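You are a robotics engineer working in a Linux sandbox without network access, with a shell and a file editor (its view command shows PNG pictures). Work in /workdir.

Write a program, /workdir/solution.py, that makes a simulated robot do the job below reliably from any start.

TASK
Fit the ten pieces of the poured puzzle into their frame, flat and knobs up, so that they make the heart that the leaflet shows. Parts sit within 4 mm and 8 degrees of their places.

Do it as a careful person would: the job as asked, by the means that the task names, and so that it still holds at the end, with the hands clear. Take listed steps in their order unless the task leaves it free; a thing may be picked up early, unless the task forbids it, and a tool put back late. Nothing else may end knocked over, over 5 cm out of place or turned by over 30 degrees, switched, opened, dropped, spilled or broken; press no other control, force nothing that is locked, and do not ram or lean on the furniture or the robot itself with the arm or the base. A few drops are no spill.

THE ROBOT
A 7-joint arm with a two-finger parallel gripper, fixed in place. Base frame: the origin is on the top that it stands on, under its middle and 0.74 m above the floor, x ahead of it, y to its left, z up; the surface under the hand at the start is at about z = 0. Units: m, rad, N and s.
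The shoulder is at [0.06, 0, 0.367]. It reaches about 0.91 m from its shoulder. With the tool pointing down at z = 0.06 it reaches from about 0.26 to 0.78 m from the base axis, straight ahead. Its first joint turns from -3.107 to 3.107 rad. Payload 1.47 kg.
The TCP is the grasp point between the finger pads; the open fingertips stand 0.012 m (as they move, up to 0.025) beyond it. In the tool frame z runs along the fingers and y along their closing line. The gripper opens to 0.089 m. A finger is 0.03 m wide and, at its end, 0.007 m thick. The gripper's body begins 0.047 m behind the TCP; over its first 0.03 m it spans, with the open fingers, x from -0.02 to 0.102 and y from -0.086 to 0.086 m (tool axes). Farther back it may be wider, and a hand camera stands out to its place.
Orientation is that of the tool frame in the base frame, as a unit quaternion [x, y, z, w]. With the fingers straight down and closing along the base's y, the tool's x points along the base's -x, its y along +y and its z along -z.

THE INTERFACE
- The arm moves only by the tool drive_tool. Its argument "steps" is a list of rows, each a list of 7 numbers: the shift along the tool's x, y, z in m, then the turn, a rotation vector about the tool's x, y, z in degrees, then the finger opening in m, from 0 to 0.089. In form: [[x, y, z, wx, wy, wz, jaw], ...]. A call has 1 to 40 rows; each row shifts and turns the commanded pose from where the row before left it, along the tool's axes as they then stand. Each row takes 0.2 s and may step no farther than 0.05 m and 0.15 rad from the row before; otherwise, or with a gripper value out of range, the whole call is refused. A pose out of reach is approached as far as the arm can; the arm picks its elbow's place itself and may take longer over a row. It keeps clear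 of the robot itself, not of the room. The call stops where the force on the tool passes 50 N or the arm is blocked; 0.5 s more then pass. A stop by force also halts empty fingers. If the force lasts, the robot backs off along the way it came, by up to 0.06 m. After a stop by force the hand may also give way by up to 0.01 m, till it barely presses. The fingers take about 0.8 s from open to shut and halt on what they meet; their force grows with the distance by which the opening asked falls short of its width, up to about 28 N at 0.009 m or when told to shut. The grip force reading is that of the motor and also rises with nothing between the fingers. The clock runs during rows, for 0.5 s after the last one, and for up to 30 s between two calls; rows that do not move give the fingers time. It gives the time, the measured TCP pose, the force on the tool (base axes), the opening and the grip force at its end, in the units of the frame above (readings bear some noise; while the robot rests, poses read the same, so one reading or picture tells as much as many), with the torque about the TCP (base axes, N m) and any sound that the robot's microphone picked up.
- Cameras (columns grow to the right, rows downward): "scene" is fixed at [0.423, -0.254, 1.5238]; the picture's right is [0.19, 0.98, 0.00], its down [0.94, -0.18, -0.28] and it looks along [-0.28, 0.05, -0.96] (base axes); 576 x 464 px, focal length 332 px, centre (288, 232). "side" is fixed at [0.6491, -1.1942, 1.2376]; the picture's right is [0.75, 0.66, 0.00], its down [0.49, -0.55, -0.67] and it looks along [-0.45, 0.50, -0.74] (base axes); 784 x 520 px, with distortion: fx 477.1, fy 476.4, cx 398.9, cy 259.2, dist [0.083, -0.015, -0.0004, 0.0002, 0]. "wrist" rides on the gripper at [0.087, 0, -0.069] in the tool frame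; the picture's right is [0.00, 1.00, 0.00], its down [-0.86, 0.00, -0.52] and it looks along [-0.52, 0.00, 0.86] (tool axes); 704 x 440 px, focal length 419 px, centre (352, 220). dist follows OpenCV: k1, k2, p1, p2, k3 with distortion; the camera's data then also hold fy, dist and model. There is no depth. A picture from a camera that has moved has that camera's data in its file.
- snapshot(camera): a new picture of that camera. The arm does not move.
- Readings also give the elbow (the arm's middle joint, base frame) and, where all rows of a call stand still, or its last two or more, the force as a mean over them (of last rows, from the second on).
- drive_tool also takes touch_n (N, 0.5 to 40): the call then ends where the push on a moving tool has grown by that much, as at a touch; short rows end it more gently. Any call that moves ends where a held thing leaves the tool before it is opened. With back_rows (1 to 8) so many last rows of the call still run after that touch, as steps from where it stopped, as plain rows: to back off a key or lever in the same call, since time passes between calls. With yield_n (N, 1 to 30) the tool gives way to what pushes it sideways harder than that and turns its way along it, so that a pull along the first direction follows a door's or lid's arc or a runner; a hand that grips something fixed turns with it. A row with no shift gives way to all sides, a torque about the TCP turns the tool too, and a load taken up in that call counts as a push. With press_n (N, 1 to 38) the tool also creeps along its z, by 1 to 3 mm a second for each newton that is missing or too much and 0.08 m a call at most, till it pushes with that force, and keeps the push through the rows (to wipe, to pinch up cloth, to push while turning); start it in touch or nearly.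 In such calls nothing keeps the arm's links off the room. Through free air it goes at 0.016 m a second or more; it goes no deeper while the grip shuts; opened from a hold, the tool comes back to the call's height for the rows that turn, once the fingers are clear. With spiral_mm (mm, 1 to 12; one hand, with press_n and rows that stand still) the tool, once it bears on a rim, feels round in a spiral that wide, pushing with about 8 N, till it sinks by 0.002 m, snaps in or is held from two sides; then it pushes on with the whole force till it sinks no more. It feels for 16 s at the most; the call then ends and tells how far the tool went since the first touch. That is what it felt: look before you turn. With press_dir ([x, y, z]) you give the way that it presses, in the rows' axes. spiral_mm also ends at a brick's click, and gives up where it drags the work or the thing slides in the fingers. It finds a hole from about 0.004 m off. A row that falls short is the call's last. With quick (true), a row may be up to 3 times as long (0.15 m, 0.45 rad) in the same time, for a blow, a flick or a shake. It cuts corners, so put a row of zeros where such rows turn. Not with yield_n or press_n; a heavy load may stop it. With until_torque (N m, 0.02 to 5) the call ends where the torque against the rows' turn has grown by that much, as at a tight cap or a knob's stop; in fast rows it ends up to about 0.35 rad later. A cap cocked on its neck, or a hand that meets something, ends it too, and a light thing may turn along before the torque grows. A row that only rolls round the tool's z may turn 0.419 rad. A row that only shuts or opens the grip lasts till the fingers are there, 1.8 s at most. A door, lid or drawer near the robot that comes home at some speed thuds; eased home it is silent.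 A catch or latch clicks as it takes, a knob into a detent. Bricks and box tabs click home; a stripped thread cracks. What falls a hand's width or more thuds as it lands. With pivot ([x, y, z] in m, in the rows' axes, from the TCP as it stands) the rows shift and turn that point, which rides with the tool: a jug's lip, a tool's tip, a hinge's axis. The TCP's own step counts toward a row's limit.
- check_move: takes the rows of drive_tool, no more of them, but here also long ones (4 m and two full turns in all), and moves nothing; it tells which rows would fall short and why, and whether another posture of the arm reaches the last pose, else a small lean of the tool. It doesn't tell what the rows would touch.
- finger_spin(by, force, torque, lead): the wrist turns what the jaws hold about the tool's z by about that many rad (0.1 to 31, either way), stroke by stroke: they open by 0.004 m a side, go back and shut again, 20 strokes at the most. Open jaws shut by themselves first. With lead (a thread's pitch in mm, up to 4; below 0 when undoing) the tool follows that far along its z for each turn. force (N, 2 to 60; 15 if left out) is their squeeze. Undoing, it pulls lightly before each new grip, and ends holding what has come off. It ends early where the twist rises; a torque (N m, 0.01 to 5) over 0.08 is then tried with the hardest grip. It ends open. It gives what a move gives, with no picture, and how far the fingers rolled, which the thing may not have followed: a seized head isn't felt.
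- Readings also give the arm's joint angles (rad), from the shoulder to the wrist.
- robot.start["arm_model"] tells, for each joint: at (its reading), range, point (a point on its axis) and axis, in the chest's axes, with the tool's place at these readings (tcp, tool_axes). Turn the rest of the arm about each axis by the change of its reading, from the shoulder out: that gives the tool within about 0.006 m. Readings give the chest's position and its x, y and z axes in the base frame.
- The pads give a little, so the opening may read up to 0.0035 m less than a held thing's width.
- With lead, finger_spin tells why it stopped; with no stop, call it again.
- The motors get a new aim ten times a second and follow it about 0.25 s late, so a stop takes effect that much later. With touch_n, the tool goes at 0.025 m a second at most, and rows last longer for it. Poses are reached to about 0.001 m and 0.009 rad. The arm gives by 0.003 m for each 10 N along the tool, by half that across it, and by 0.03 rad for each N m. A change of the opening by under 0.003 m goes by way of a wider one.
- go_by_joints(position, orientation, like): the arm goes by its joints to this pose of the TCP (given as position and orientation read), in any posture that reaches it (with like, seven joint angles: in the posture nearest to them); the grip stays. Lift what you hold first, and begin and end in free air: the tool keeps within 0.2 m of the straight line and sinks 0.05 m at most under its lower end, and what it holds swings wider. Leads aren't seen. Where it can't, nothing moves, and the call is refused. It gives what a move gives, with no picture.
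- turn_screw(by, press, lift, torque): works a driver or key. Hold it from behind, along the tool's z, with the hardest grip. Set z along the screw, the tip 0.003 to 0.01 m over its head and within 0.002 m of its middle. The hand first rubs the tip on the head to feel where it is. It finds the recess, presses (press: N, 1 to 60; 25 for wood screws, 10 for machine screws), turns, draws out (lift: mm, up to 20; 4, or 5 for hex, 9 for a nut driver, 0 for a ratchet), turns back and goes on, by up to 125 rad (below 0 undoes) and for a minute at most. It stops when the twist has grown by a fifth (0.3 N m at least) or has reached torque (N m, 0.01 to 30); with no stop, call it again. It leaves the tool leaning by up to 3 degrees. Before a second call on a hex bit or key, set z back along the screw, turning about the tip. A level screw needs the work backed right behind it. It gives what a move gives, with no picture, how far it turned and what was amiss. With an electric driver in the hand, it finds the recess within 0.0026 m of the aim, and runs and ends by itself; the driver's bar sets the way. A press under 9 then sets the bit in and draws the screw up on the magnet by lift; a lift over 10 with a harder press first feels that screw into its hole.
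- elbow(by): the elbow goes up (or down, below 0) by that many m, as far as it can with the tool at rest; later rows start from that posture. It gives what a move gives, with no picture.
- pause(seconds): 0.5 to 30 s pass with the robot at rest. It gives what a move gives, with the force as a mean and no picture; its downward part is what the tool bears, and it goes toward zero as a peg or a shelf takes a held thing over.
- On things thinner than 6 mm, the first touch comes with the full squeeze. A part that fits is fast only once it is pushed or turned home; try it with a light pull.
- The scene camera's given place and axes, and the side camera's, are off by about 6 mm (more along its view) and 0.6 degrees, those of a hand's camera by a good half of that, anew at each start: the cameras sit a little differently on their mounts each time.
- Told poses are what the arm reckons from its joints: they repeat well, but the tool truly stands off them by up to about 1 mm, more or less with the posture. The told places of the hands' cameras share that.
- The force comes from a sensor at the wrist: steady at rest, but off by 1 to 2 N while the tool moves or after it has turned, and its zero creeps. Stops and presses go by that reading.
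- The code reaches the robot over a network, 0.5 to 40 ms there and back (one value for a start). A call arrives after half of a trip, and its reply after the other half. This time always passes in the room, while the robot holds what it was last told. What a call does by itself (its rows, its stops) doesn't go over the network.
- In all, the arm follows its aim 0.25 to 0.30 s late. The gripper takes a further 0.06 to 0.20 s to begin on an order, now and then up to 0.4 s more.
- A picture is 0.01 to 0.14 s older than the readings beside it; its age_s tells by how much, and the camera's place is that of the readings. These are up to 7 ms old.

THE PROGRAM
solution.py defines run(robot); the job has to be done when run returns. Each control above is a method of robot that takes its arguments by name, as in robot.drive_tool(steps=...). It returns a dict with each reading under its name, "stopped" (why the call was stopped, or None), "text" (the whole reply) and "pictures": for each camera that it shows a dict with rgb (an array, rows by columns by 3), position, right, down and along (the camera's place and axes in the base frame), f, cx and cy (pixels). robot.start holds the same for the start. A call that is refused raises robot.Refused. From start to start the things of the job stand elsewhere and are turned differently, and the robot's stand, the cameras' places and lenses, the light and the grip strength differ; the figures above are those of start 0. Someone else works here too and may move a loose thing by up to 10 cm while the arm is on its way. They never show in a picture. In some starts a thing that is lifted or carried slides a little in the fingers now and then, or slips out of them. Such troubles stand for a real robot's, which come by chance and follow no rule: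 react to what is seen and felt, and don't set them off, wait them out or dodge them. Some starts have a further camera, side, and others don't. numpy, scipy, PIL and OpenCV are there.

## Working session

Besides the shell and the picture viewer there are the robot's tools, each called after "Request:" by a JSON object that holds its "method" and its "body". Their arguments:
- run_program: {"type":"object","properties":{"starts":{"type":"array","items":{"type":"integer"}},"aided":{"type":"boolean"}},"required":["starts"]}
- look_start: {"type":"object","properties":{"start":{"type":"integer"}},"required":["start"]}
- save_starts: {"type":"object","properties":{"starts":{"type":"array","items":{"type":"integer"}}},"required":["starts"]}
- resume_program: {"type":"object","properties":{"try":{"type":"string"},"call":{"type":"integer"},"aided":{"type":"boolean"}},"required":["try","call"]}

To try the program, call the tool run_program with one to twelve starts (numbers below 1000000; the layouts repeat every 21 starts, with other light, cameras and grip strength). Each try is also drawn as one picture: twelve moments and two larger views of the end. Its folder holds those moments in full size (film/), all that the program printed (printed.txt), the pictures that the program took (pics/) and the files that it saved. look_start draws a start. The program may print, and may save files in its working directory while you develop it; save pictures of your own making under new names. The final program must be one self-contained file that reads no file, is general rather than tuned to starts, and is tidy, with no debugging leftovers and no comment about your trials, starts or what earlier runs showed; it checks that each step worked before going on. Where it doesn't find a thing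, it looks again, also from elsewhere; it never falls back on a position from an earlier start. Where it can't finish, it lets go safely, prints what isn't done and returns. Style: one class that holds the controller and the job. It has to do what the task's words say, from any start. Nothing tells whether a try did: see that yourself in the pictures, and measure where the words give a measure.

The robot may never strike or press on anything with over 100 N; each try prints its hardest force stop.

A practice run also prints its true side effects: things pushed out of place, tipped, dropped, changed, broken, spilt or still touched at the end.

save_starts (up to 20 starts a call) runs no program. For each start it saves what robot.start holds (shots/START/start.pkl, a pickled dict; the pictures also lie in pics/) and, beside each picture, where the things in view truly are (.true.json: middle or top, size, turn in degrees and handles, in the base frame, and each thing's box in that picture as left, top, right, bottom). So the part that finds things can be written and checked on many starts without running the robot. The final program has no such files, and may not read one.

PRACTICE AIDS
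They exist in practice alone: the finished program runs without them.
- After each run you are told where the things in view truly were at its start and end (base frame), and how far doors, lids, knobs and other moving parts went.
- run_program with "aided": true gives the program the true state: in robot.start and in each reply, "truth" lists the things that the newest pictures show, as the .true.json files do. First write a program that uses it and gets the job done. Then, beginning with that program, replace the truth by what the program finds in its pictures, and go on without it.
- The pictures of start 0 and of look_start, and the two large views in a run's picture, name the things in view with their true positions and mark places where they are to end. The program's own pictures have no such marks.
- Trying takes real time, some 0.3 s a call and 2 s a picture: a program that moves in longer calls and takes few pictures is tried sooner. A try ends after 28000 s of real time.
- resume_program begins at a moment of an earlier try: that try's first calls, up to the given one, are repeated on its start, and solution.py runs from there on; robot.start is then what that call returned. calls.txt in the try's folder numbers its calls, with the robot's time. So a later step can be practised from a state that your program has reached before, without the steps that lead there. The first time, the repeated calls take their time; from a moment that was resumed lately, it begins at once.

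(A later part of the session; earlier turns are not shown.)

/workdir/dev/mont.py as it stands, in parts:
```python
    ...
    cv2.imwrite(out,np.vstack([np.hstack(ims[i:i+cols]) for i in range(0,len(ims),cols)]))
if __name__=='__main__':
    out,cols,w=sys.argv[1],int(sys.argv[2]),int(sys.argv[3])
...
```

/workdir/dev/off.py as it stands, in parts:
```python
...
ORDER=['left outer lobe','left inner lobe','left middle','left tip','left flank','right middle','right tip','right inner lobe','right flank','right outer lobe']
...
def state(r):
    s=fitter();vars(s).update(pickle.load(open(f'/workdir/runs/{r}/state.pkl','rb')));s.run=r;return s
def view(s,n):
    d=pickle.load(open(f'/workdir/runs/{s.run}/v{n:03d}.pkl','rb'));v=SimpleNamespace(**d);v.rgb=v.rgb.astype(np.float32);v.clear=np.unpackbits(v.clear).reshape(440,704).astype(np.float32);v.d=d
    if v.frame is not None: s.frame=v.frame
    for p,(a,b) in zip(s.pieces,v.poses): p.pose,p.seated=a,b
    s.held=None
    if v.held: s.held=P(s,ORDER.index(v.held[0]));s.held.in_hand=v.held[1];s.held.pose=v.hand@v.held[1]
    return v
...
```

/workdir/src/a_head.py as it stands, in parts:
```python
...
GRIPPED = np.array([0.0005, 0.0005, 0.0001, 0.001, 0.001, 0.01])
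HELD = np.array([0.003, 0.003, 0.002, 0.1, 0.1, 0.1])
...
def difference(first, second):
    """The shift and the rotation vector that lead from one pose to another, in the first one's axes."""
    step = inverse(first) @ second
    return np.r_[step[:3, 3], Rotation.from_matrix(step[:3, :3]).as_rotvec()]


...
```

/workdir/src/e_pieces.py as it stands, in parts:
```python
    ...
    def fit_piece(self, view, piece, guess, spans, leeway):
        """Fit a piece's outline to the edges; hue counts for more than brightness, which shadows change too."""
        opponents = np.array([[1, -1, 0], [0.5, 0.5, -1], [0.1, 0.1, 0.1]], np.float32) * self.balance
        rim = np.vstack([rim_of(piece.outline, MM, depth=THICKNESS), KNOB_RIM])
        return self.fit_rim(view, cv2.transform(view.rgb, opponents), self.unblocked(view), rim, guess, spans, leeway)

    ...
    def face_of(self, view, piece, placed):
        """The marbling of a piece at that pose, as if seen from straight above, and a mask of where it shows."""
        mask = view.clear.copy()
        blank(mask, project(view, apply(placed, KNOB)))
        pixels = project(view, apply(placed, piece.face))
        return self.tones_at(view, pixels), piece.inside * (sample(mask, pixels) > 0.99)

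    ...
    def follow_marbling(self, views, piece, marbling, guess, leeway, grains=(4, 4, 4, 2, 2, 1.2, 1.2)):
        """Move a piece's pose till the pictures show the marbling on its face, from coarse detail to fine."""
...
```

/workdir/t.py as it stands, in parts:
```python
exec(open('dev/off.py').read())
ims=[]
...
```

View /workdir/v/m1.png

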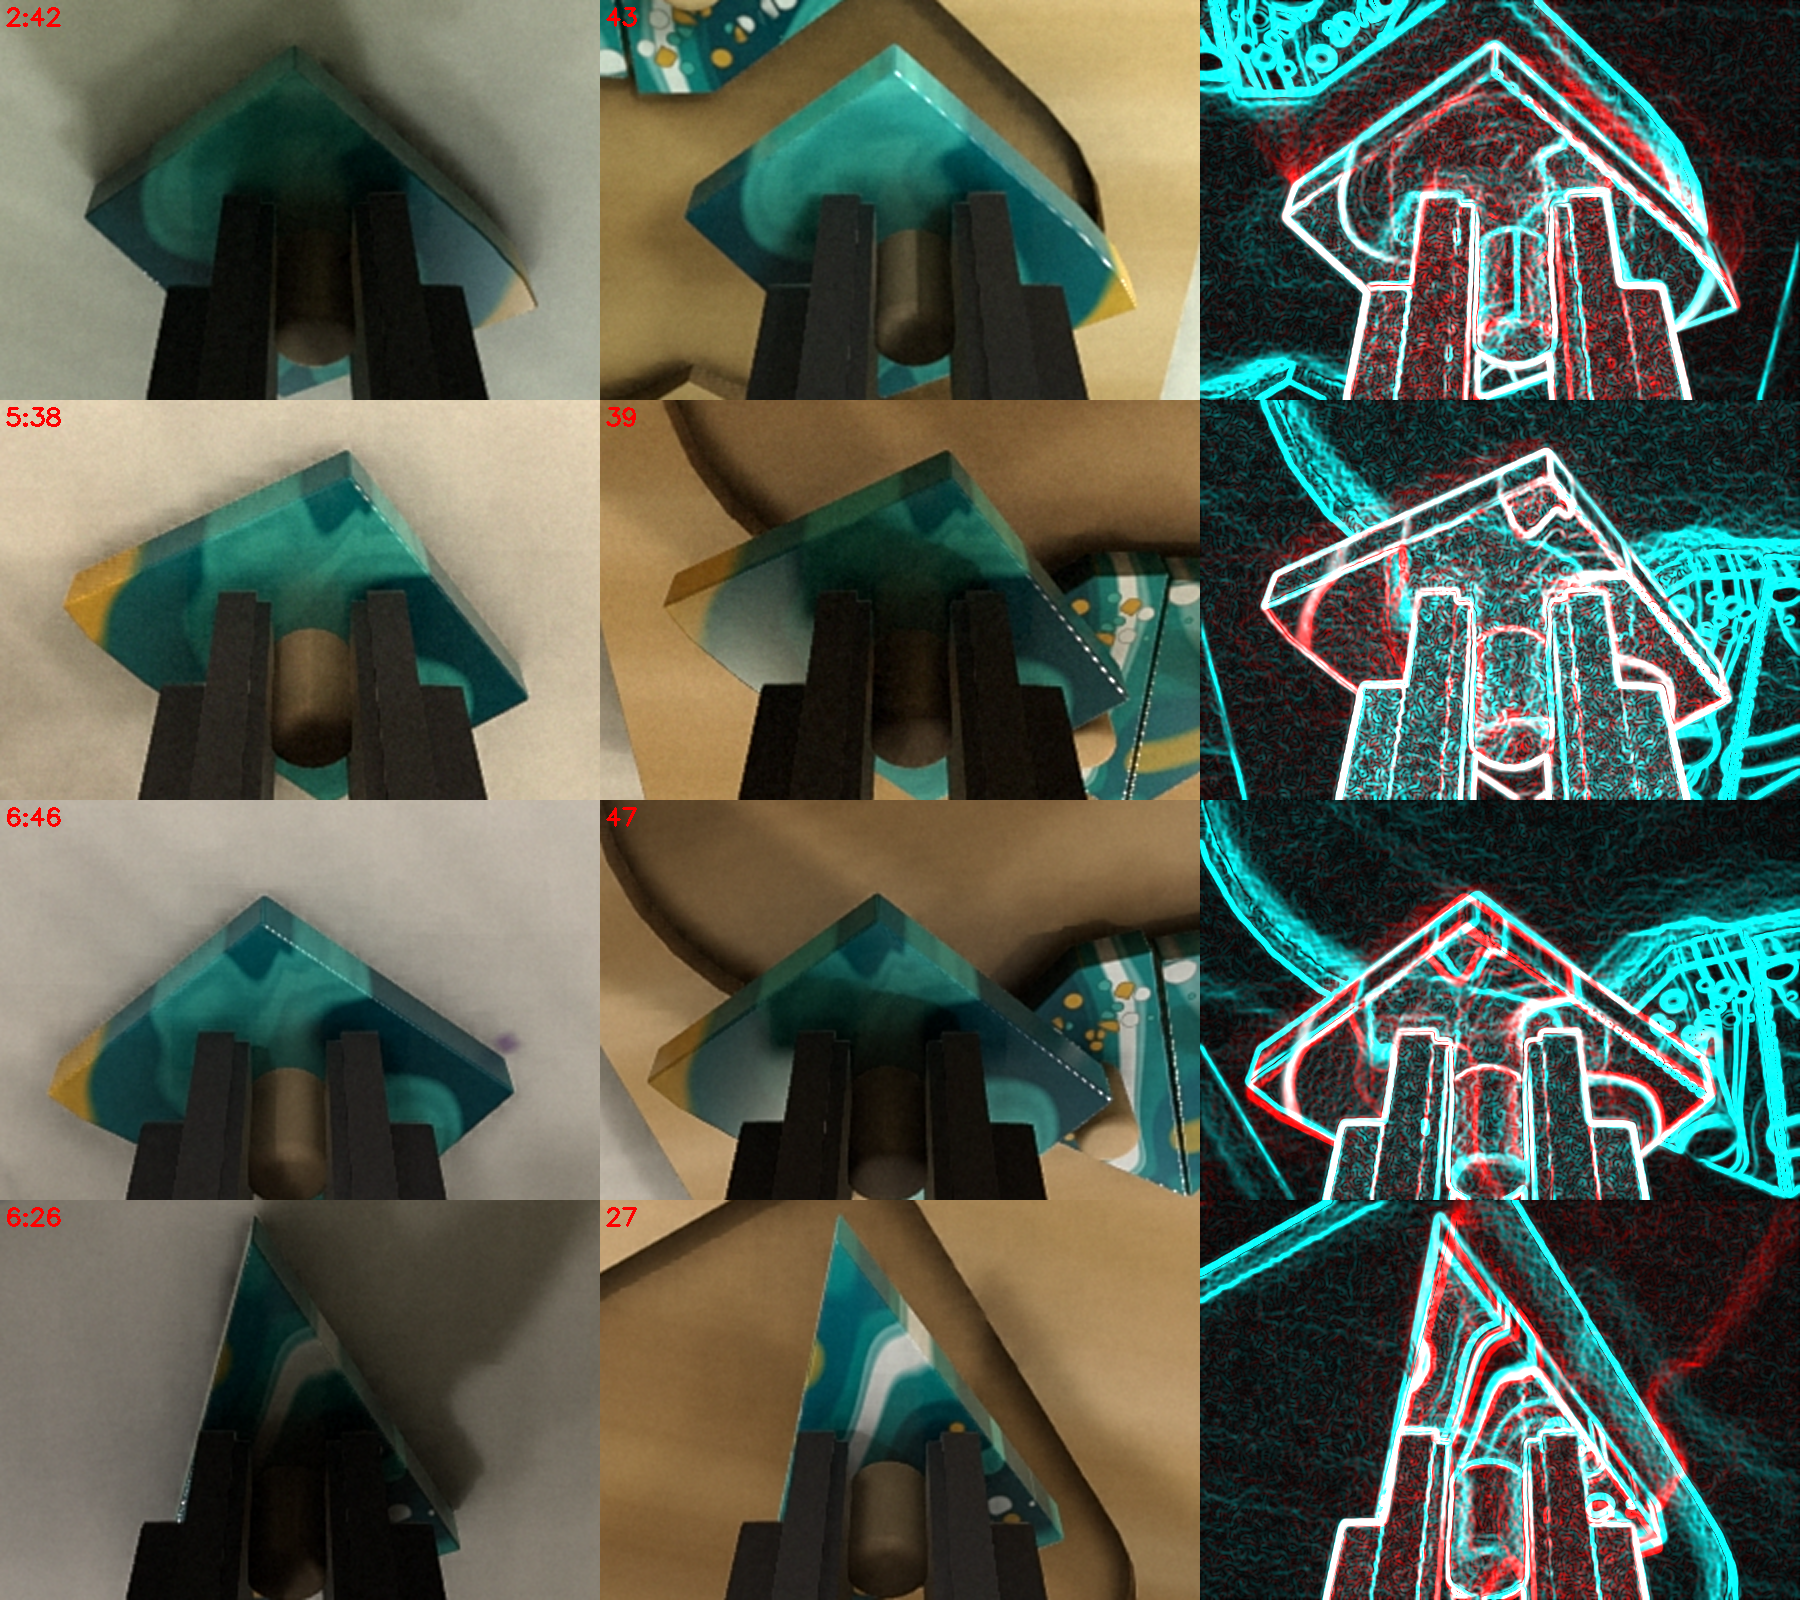

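```bash
cd /workdir && cat > dev/held.py <<'E'
exec(open('dev/off.py').read())
import re
def cases(runs):
  for r in runs:
    s=state(r);N=len(glob.glob(f'runs/{r}/v*.pkl'));prev=None
    for n in range(11,N):
        v=view(s,n)
        if v.held:
            p=s.held
            if not prev.held: g=prev;H=p.in_hand.copy();p.held_marbling=s.face_of(g,p,g.hand@H)
            p.in_hand=H.copy()
            yield r,s,p,g,v
        prev=v
if __name__=='__main__':
  for r,s,p,g,v in cases(sys.argv[1:]):
    G=v.hand@p.in_hand
    m=s.follow_marbling([v],p,p.held_marbling,G,HELD)
    e0=s.fit_piece(v,p,G,(2,),GRIPPED/100);eg=s.fit_piece(g,p,g.hand@p.in_hand,(3,2,2),HELD)
    e=s.fit_piece(v,p,m.pose,(4,3,2,2),HELD)
    print(r[4:],g.n,v.n,'p%d'%ORDER.index(p.name),'m %.2f'%m.score,np.round(difference(G,m.pose)*1e3,1),'e0 %.2f eg %.2f e %.2f'%(e0.score,eg.score,e.score),np.round(difference(G,e.pose)*1e3,1),np.round(difference(g.hand@p.in_hand,eg.pose)*1e3,1))
E
python3 dev/held.py 010_start0 011_start3 011_start5 | sed 's/  */ /g'
```

```text
start0 43 44 p3 m 0.95 [ 0.2 0.6 0.6 17.6 2.7 -4.1] e0 0.57 eg 0.82 e 0.80 [-0.3 0.1 -0.1 12.2 12.4 -7.2] [ 0.1 0.4 0.6 9.8 18.1 -4. ]
start0 43 45 p3 m 0.95 [ 0.2 0.6 0.7 15. 1.8 -4.6] e0 0.65 eg 0.82 e 0.80 [-0.1 0.6 0.1 40. 21. -9.2] [ 0.1 0.4 0.6 9.8 18.1 -4. ]
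start0 43 46 p3 m 0.95 [ 0.3 0.7 0.8 17.3 -1.1 -4.5] e0 0.65 eg 0.82 e 0.79 [-0.1 0.5 0.1 35.3 19.6 -7.4] [ 0.1 0.4 0.6 9.8 18.1 -4. ]
start0 43 47 p3 m 0.95 [ 0.3 0.7 0.9 13.1 -2.4 -3.5] e0 0.66 eg 0.82 e 0.79 [-0.1 0.5 0.1 35.4 20. -7.6] [ 0.1 0.4 0.6 9.8 18.1 -4. ]
start0 43 48 p3 m 0.95 [ 0.2 0.6 0.7 15.2 1.8 -4.7] e0 0.66 eg 0.82 e 0.79 [-0.1 0.5 0.1 36.2 20. -8.1] [ 0.1 0.4 0.6 9.8 18.1 -4. ]
start0 52 53 p6 m 0.87 [ 0.2 -0.3 -1. 25.2 -12. 48.8] e0 0.44 eg 0.84 e 0.75 [-0. -0.1 -0.9 54.1 -4. 42. ] [ 0.5 0.2 -0.7 65.6 1.4 -3. ]
start0 52 54 p6 m 0.89 [-0.1 0.3 -0.4 33.8 -2.2 44.6] e0 0.59 eg 0.84 e 0.81 [ 0.1 -0.2 -1.1 60. 0.8 41.9] [ 0.5 0.2 -0.7 65.6 1.4 -3. ]
start0 57 58 p6 m 0.79 [ -0.5 -0.4 -0.8 7.9 16.5 -15.8] e0 0.86 eg 0.93 e 0.90 [-0.2 -0.2 -0.4 -1.3 6.1 -7.2] [-0.2 -0.4 -0.7 0.4 2.9 -3.4]
start0 57 59 p6 m 0.78 [ -0.5 -0.4 -0.7 6.3 15.6 -16.1] e0 0.79 eg 0.93 e 0.94 [-0. 0. -0.3 -4.6 4.2 -4.2] [-0.2 -0.4 -0.7 0.4 2.9 -3.4]
start0 57 60 p6 m 0.80 [ -0.5 -0.3 -0.5 6.3 16.5 -17.1] e0 0.77 eg 0.93 e 0.81 [ 0.1 0.3 0.3 0.1 3.3 -2. ] [-0.2 -0.4 -0.7 0.4 2.9 -3.4]
start0 57 61 p6 m 0.80 [ -0.5 -0.4 -0.6 5.5 17.2 -16.4] e0 0.82 eg 0.93 e 0.92 [-0. 0. -0.2 -5. 1.6 -3.5] [-0.2 -0.4 -0.7 0.4 2.9 -3.4]
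start0 57 62 p6 m 0.79 [ -0.5 -0.4 -0.7 4.9 19.6 -17. ] e0 0.78 eg 0.93 e 0.89 [ 0. 0.2 0. -3.2 2.8 -2.6] [-0.2 -0.4 -0.7 0.4 2.9 -3.4]
start0 66 67 p4 m 0.73 [ -0.1 0.4 -1.8 23.1 -25. -60.1] e0 0.33 eg 0.93 e 0.88 [ 0.3 -0.1 -1.5 -7.7 6.6 -58.7] [-0. 0.2 0.2 8.4 3.5 -5.9]
start0 66 68 p4 m 0.73 [ 0.1 -1.1 -5.6 -66.7 55.9 -66. ] e0 0.21 eg 0.93 e 0.84 [ 0.1 -0.4 -6. 4.7 12.2 -87.8] [-0. 0.2 0.2 8.4 3.5 -5.9]
start0 71 72 p4 m 0.71 [ -0. 1. 0.2 36. -33.6 -9. ] e0 0.84 eg 0.95 e 0.84 [ 0.3 -0.1 0.1 -5.3 2. 2.7] [-0. -0.1 -0.1 3.1 -0.4 -1.2]
start0 71 73 p4 m 0.70 [ -0. 0.9 0.3 29.8 -22.3 -7.9] e0 0.82 eg 0.95 e 0.72 [ 0.6 0.7 1. 18.8 -7.4 9.4] [-0. -0.1 -0.1 3.1 -0.4 -1.2]
start0 71 74 p4 m 0.71 [ -0. 0.8 0.3 30.8 -23.6 -7.6] e0 0.78 eg 0.95 e 0.81 [ 0.3 0.2 0.5 0.5 -1.4 1.5] [-0. -0.1 -0.1 3.1 -0.4 -1.2]
start0 71 75 p4 m 0.69 [ -0. 0.9 0.3 31.5 -26.1 -10. ] e0 0.84 eg 0.95 e 0.89 [ 0.2 -0.1 -0.1 -5.8 8.5 -2. ] [-0. -0.1 -0.1 3.1 -0.4 -1.2]
start0 71 76 p4 m 0.70 [ -0.1 0.9 0.2 30.2 -23.9 -8.7] e0 0.78 eg 0.95 e 0.72 [ 0.6 0.5 0.8 12.6 -7.9 11.5] [-0. -0.1 -0.1 3.1 -0.4 -1.2]
start0 85 86 p8 m 0.83 [ 1.1 0.9 -3.4 5.4 -1.7 31.3] e0 0.43 eg 0.77 e 0.84 [ 0.5 0.3 -5. 8.1 -0.2 36.7] [-0.1 0. -0. -8. -9.3 0.5]
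start0 85 87 p8 m 0.82 [ 1.1 1. -3.3 4.9 3.3 28.9] e0 0.36 eg 0.77 e 0.78 [ 0.2 0.5 -5.2 44.5 11.3 25.7] [-0.1 0. -0. -8. -9.3 0.5]
start0 90 91 p8 m 0.96 [ 0.3 0.2 0.5 4.3 -0.2 -2.5] e0 0.80 eg 0.84 e 0.82 [0.7 0.2 0.8 4.4 2.7 1. ] [-0. 0. -0. 3.3 -0.3 -1.2]
start0 90 92 p8 m 0.97 [ 0.2 0.1 0.3 3.5 -4.1 -0.4] e0 0.81 eg 0.84 e 0.82 [ 0.7 0.2 0.9 -2.6 7.3 -0.4] [-0. 0. -0. 3.3 -0.3 -1.2]
start0 96 97 p5 m 0.76 [ 0.3 0. -0.4 8.9 42.8 15.3] e0 0.71 eg 0.88 e 0.83 [ 0.5 0.1 0.6 8. 22.1 2.5] [ 0.1 0. 0.1 5. 17.5 -6.2]
start0 96 98 p5 m 0.75 [ 0.3 0. -0.5 8.3 47. 15.2] e0 0.81 eg 0.88 e 0.81 [ 0.5 0.2 0.6 -0.3 32.8 -5.8] [ 0.1 0. 0.1 5. 17.5 -6.2]
start0 96 99 p5 m 0.70 [ 0.7 0.3 0.3 10.1 22.2 19.6] e0 0.83 eg 0.88 e 0.85 [-0.1 -0.3 -0.3 11.2 26.1 -9.8] [ 0.1 0. 0.1 5. 17.5 -6.2]
start0 102 103 p5 m 0.85 [ -0.2 -0.2 -0.7 -12.8 14.4 -0.3] e0 0.65 eg 0.86 e 0.87 [ 0.4 -0.1 0.5 9.1 21. 1.1] [ 0. 0.1 0. 15.1 8.3 -12.4]
start0 102 104 p5 m 0.86 [-0.4 -0.4 -1.1 -5. 25.4 -0.1] e0 0.78 eg 0.86 e 0.84 [ 0.4 -0. 0.4 -0.6 33.6 -7.7] [ 0. 0.1 0. 15.1 8.3 -12.4]
start0 108 109 p2 m 0.93 [ 0.1 0.1 0.2 3.9 -1. 0.4] e0 0.75 eg 0.86 e 0.69 [-0.3 -0. -0.4 30.7 6.7 -1.6] [-0.1 -0.1 -0.1 -2.2 8.1 -0.1]
start0 108 110 p2 m 0.92 [ 0.1 0.1 0.2 1.3 -1.6 0.2] e0 0.65 eg 0.86 e 0.77 [ 0.3 0.4 0.5 6.3 15.5 -3.8] [-0.1 -0.1 -0.1 -2.2 8.1 -0.1]
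start0 108 111 p2 m 0.93 [ 0.1 0. 0.2 -2.7 -2.2 -0.5] e0 0.71 eg 0.86 e 0.73 [ 0.3 0.3 0.3 5.2 5.9 -4.7] [-0.1 -0.1 -0.1 -2.2 8.1 -0.1]
start0 115 116 p0 m 0.82 [ -0.4 0.6 -5.9 7.4 -11.5 8.1] e0 0.26 eg 0.80 e 0.80 [ 0. 0.2 -6.4 13.5 -11.2 12.2] [ 0.7 -0.4 -1.2 -13.3 25.7 -15.5]
start0 115 117 p0 m 0.87 [ 0. -0. -6.7 0.2 -10.6 0.5] e0 0.21 eg 0.80 e 0.85 [ 0.9 -0.3 -8.1 -8.4 4. -3.7] [ 0.7 -0.4 -1.2 -13.3 25.7 -15.5]
start0 120 121 p0 m 0.89 [-0.2 0.8 0.7 10.9 -1.2 -6.8] e0 0.85 eg 0.84 e 0.80 [ -0. 0. 0. 13.9 -17.4 -1. ] [ 0.1 -0.3 -0.5 -2.1 2.5 0.4]
start0 120 122 p0 m 0.89 [-0.2 0.9 0.8 14. -1.4 -8.1] e0 0.77 eg 0.84 e 0.81 [ 0.1 0.3 0.4 7.7 17.1 2.4] [ 0.1 -0.3 -0.5 -2.1 2.5 0.4]
start0 126 127 p9 m 0.90 [ 0.7 -0.7 1. -22.2 -7.3 11. ] e0 0.46 eg 0.76 e 0.80 [ 0.1 -0.2 0.3 -38.8 22.5 -0.2] [ -0.6 0.3 -0.7 -14.7 11.4 11.3]
start0 126 128 p9 m 0.93 [ 0.8 -0.9 1.3 -30.2 -4.5 13.4] e0 0.61 eg 0.76 e 0.73 [ 0.3 -0.5 0.9 -48.4 55.3 -1.1] [ -0.6 0.3 -0.7 -14.7 11.4 11.3]
start0 126 129 p9 m 0.92 [ 0.8 -0.8 1.2 -28.6 -7.1 14.1] e0 0.61 eg 0.76 e 0.75 [ -0.1 -0.1 0. -50. 18. 11. ] [ -0.6 0.3 -0.7 -14.7 11.4 11.3]
start0 126 130 p9 m 0.93 [ 0.8 -0.8 1.2 -31. -9.3 13.2] e0 0.57 eg 0.76 e 0.79 [ 0.3 -0.5 0.4 -13.1 1.7 -2.1] [ -0.6 0.3 -0.7 -14.7 11.4 11.3]
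start0 134 135 p1 m 0.90 [ -0.2 1.1 1.7 -20.3 -12.6 -11.5] e0 0.83 eg 0.81 e 0.87 [-0.2 0.5 0.7 -0.1 -7. 6.2] [ -0. -0.2 -0.3 15.4 20.1 -12.5]
start0 134 136 p1 m 0.89 [ -0.1 0.9 1.3 -21.7 -5.6 -14.4] e0 0.74 eg 0.81 e 0.83 [-0.5 1. 0.8 43.7 11.7 -2.5] [ -0. -0.2 -0.3 15.4 20.1 -12.5]
start0 134 137 p1 m 0.89 [ -0.2 0.9 1.3 -22.6 -0.4 -15.4] e0 0.75 eg 0.81 e 0.81 [-0.5 0.9 0.5 72. 24.6 -5. ] [ -0. -0.2 -0.3 15.4 20.1 -12.5]
start0 134 138 p1 m 0.89 [ -0.2 1.1 1.4 -18.8 -0.9 -14.5] e0 0.67 eg 0.81 e 0.74 [-0.5 0.9 0.6 68.1 33.6 -8.7] [ -0. -0.2 -0.3 15.4 20.1 -12.5]
start0 142 143 p7 m 0.83 [ 0.1 0. -0. 9.4 7.5 -3. ] e0 0.83 eg 0.89 e 0.82 [ 0.3 0.2 0.5 2.2 -9. -2.4] [-0.1 -0.1 -0.1 -8.5 -4.6 0.5]
start0 142 144 p7 m 0.83 [ 0.4 0.4 -2.7 6.5 -0.7 -2.4] e0 0.36 eg 0.89 e 0.88 [ 0.2 0.3 -3.2 19. 12.1 -4.5] [-0.1 -0.1 -0.1 -8.5 -4.6 0.5]
start0 142 145 p7 m 0.87 [ 0.2 0.2 -3.2 14.2 -0.2 1.7] e0 0.26 eg 0.89 e 0.91 [-0.2 -0.2 -3.6 -2.8 -7.6 2.5] [-0.1 -0.1 -0.1 -8.5 -4.6 0.5]
start0 148 149 p7 m 0.83 [ 0.1 0.1 0. 12.2 6.1 -1.9] e0 0.85 eg 0.88 e 0.85 [ 0.2 0.1 0.4 -0.2 -6.1 -4.1] [ 0.1 0.1 0.1 -7.5 -0.8 -6.4]
start0 148 150 p7 m 0.82 [ 0. 0.1 0.1 9.6 6. -3.5] e0 0.85 eg 0.88 e 0.85 [ 0.3 0.3 0.4 3.3 -3.1 -4. ] [ 0.1 0.1 0.1 -7.5 -0.8 -6.4]
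start3 26 27 p3 m 0.79 [ 0.2 -0.5 -2.1 -5.2 20.3 21.3] e0 0.24 eg 0.92 e 0.90 [-0.2 0.2 -3. 2.2 1.4 -0.6] [-0.1 0.1 -0.1 7.6 17.6 -2.8]
start3 26 28 p3 m 0.74 [ 0.4 -1. -3.4 -6.3 20.7 36.5] e0 0.13 eg 0.92 e 0.85 [-0.6 0.5 -5.8 3.1 -5.1 2.9] [-0.1 0.1 -0.1 7.6 17.6 -2.8]
start3 31 32 p3 m 0.94 [ 1.3 -1.6 -3.3 -32.6 -6.1 25.8] e0 0.19 eg 0.87 e 0.89 [ 0. 0.1 -5.8 -4.2 -0.9 3.1] [-0.2 0.3 -0.4 5.4 16.7 -4.6]
start3 31 33 p3 m 0.93 [ 0.8 -0.8 -4.2 5.8 -13.5 10.2] e0 0.18 eg 0.87 e 0.87 [ -0.4 0.4 -6.6 6.2 -12.7 5.6] [-0.2 0.3 -0.4 5.4 16.7 -4.6]
start3 36 37 p3 m 0.96 [ 0.2 -0.3 0.3 -11.3 3.8 0.5] e0 0.91 eg 0.87 e 0.92 [-0.1 0.2 -0.1 7.6 0.5 -7. ] [-0.2 0.2 -0.3 8.7 6. -3.9]
start3 36 38 p3 m 0.97 [ 0.3 -0.4 0.5 -13.2 8.2 4.7] e0 0.90 eg 0.87 e 0.93 [ 0.1 -0. 0.1 10. 3.5 -8.1] [-0.2 0.2 -0.3 8.7 6. -3.9]
start3 36 39 p3 m 0.96 [ 0.3 -0.4 0.5 -13. 6.6 3.6] e0 0.81 eg 0.87 e 0.91 [ 0.2 -0.3 0.3 10.7 6.6 -8.2] [-0.2 0.2 -0.3 8.7 6. -3.9]
start3 43 44 p6 m 0.89 [ 1.2 0.1 1.4 6. -16.8 -5.4] e0 0.64 eg 0.76 e 0.83 [ 0.4 -0.2 0.2 9.2 11.8 9.7] [-0.4 0. -0.5 20.7 13.4 -2.8]
start3 43 45 p6 m 0.88 [ 1.2 -0.1 1.4 1.4 -22.5 -0.7] e0 0.70 eg 0.76 e 0.83 [ 0.8 -0.2 1. 11.1 7.6 9. ] [-0.4 0. -0.5 20.7 13.4 -2.8]
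start3 43 46 p6 m 0.88 [ 1.3 -0.1 1.5 -0.2 -25.5 -1.5] e0 0.74 eg 0.76 e 0.81 [ 0.8 -0.2 0.7 0.8 -3.7 9.3] [-0.4 0. -0.5 20.7 13.4 -2.8]
start3 43 47 p6 m 0.88 [ 1.1 -0.1 1.3 5.3 -20.9 -4.3] e0 0.74 eg 0.76 e 0.78 [ 0.5 -0. 0.4 26.9 13.6 -10.9] [-0.4 0. -0.5 20.7 13.4 -2.8]
start3 43 48 p6 m 0.89 [ 1.4 -0. 1.6 3.6 -25.7 -3.2] e0 0.73 eg 0.76 e 0.85 [ 1. -0.3 1.1 13. 17.5 13.6] [-0.4 0. -0.5 20.7 13.4 -2.8]
start3 52 53 p4 m 0.57 [ 0.5 0.1 -0.6 6.5 -69.7 15.8] e0 0.79 eg 0.90 e 0.77 [ -0.3 -0.6 -0.6 4.6 -12.3 6.1] [-0. -0.3 -0.5 12.9 1.7 4.5]
start3 52 54 p4 m 0.53 [ 0.9 0.5 -0.4 25.3 -127.2 35. ] e0 0.85 eg 0.90 e 0.91 [-0.1 0.6 0.5 5.3 7.2 0.1] [-0. -0.3 -0.5 12.9 1.7 4.5]
start3 52 55 p4 m 0.76 [-0. 0.2 0.3 -4.2 -1.1 1.9] e0 0.86 eg 0.90 e 0.91 [ 0.1 -0.2 -0.4 -0.5 8.9 -0.8] [-0. -0.3 -0.5 12.9 1.7 4.5]
start3 58 59 p4 m 0.67 [ -0.2 0. -0.4 -12.9 -7.4 -0.2] e0 0.79 eg 0.83 e 0.84 [ 0.3 0.2 0.5 -5.8 -3.2 3.9] [ 0. -0.2 -0.3 -1.1 5.7 -2.6]
start3 58 60 p4 m 0.67 [ -0.2 -0. -0.4 -22. -2.7 -1. ] e0 0.84 eg 0.83 e 0.86 [ 0.4 0.4 0.6 -12.6 -6.8 10.9] [ 0. -0.2 -0.3 -1.1 5.7 -2.6]
start3 58 61 p4 m 0.67 [ -0.2 0. -0.4 -15.4 -6. -1.6] e0 0.80 eg 0.83 e 0.83 [ 0.1 0. 0. -9.7 5.2 -4.7] [ 0. -0.2 -0.3 -1.1 5.7 -2.6]
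start3 58 62 p4 m 0.68 [ -0.2 0. -0.4 -15.4 -5.9 -1.9] e0 0.79 eg 0.83 e 0.82 [ 0.1 0.1 0.2 -6.9 -0.2 -5.3] [ 0. -0.2 -0.3 -1.1 5.7 -2.6]
start3 58 63 p4 m 0.68 [ -0.3 -0.1 -0.5 -11.3 -4.3 -0.8] e0 0.81 eg 0.83 e 0.89 [ 0.3 0.4 0.5 -12.5 -4.3 6.7] [ 0. -0.2 -0.3 -1.1 5.7 -2.6]
start5 26 27 p3 m 0.92 [-0. 0.6 0.4 18.8 -0.6 -9.2] e0 0.75 eg 0.86 e 0.78 [ 0.1 -0.1 -0.1 8.3 30.6 -25.3] [-0. 0. -0. 1.4 14.9 -6.4]
start5 26 28 p3 m 0.92 [ -0.1 0.6 0.4 19.9 2.7 -10.4] e0 0.82 eg 0.86 e 0.74 [-0.2 -0.5 -0.5 -2. 13.5 -5.7] [-0. 0. -0. 1.4 14.9 -6.4]
start5 32 33 p6 m 0.96 [ 0.1 -0. 0.2 6.5 0.2 -5. ] e0 0.83 eg 0.75 e 0.81 [ 0.3 -0.2 0.3 -1. 5.1 11.6] [-0. 0. -0.1 9.1 -0.6 -4. ]
start5 32 34 p6 m 0.96 [ 0.3 0. 0.4 2.4 -0.4 -0.3] e0 0.79 eg 0.75 e 0.77 [ 0.7 -0.1 0.8 -0.4 -0.5 10.2] [-0. 0. -0.1 9.1 -0.6 -4. ]
start5 38 39 p4 m 0.43 [ 0.1 0. -0.9 -21. -30.4 -27.6] e0 0.90 eg 0.93 e 0.90 [-0. -0.1 -0.2 -3.9 9.5 -7.7] [ 0. -0.1 -0.2 0.1 14.3 -7.5]
start5 38 40 p4 m 0.72 [ -0. -0.1 -0.9 30.2 -12.7 -4.6] e0 0.86 eg 0.93 e 0.90 [-0.1 -0.3 -0.4 -2. 12.5 -8.3] [ 0. -0.1 -0.2 0.1 14.3 -7.5]
start5 43 44 p4 m 0.68 [ 0. 0.7 0.4 13. -20.2 1.4] e0 0.86 eg 0.88 e 0.89 [ 0.1 0.1 0.3 -5.9 -3.8 5.1] [ 0.3 0.6 0.6 2.9 6.1 -5.1]
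start5 43 45 p4 m 0.69 [ 0. 0.7 0.4 11.5 -17.2 0.1] e0 0.82 eg 0.88 e 0.89 [ 0.3 0.3 0.5 -4.8 -3.9 7.9] [ 0.3 0.6 0.6 2.9 6.1 -5.1]
start5 49 50 p8 m 0.91 [-0.1 0. 0.3 34.6 19.6 -5.7] e0 0.86 eg 0.81 e 0.86 [-0. -0. -0.1 -9.8 5. 6.8] [-0.1 0. -0.1 -0.5 -3.2 1.7]
start5 49 51 p8 m 0.91 [-0. 0. 0.3 36.2 21.9 -5.7] e0 0.83 eg 0.81 e 0.83 [ 0.1 -0.1 0.1 -9.8 4.1 7.2] [-0.1 0. -0.1 -0.5 -3.2 1.7]
start5 49 52 p8 m 0.91 [-0. -0. 0.3 34.1 20.9 -5.1] e0 0.82 eg 0.81 e 0.82 [ 0.1 -0.1 0.1 -7.4 2.4 5. ] [-0.1 0. -0.1 -0.5 -3.2 1.7]
start5 49 53 p8 m 0.91 [-0.1 0. 0.3 34.4 21.8 -4.8] e0 0.85 eg 0.81 e 0.83 [ 0.1 -0.1 0.1 -9.2 3.6 6.3] [-0.1 0. -0.1 -0.5 -3.2 1.7]
start5 49 54 p8 m 0.91 [-0. -0. 0.4 34.1 20.1 -5.9] e0 0.88 eg 0.81 e 0.85 [ 0.1 -0.1 0.1 -8.5 5. 5.9] [-0.1 0. -0.1 -0.5 -3.2 1.7]
start5 58 59 p5 m 0.73 [ 0.6 0. 0.6 0.2 -14.4 2.4] e0 0.83 eg 0.77 e 0.84 [ 0.2 -0. 0.2 -11.5 14.7 2.6] [-0.1 -0. -0.1 -8.3 17.2 -0.7]
start5 58 60 p5 m 0.74 [ 0.7 0.1 0.6 0.7 -21.8 0.7] e0 0.80 eg 0.77 e 0.80 [ 0.3 -0. 0.3 6.5 2.1 -4.9] [-0.1 -0. -0.1 -8.3 17.2 -0.7]
start5 58 61 p5 m 0.74 [ 0.7 0.1 0.7 -1.5 -21.2 3.9] e0 0.83 eg 0.77 e 0.84 [ 0.3 -0. 0.3 1.7 4.7 -1.6] [-0.1 -0. -0.1 -8.3 17.2 -0.7]
start5 65 66 p2 m 0.80 [ -0.4 0. -0.1 -6.3 9.6 -14.1] e0 0.79 eg 0.74 e 0.82 [-0.4 -0.3 -0.4 -1.9 1.5 -4.2] [ 0. 0. -0.1 8.9 -10.4 -4.1]
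start5 65 67 p2 m 0.80 [ -0.5 0.1 -0.1 -0.7 15.8 -17.9] e0 0.75 eg 0.74 e 0.80 [-0.1 -0.2 -0.3 3.2 -1.3 -8.6] [ 0. 0. -0.1 8.9 -10.4 -4.1]
start5 65 68 p2 m 0.80 [ -0.4 0.1 -0.1 -2.4 13.2 -16.1] e0 0.73 eg 0.74 e 0.78 [-0.2 -0.3 -0.3 -0.3 7.2 -7.6] [ 0. 0. -0.1 8.9 -10.4 -4.1]
```

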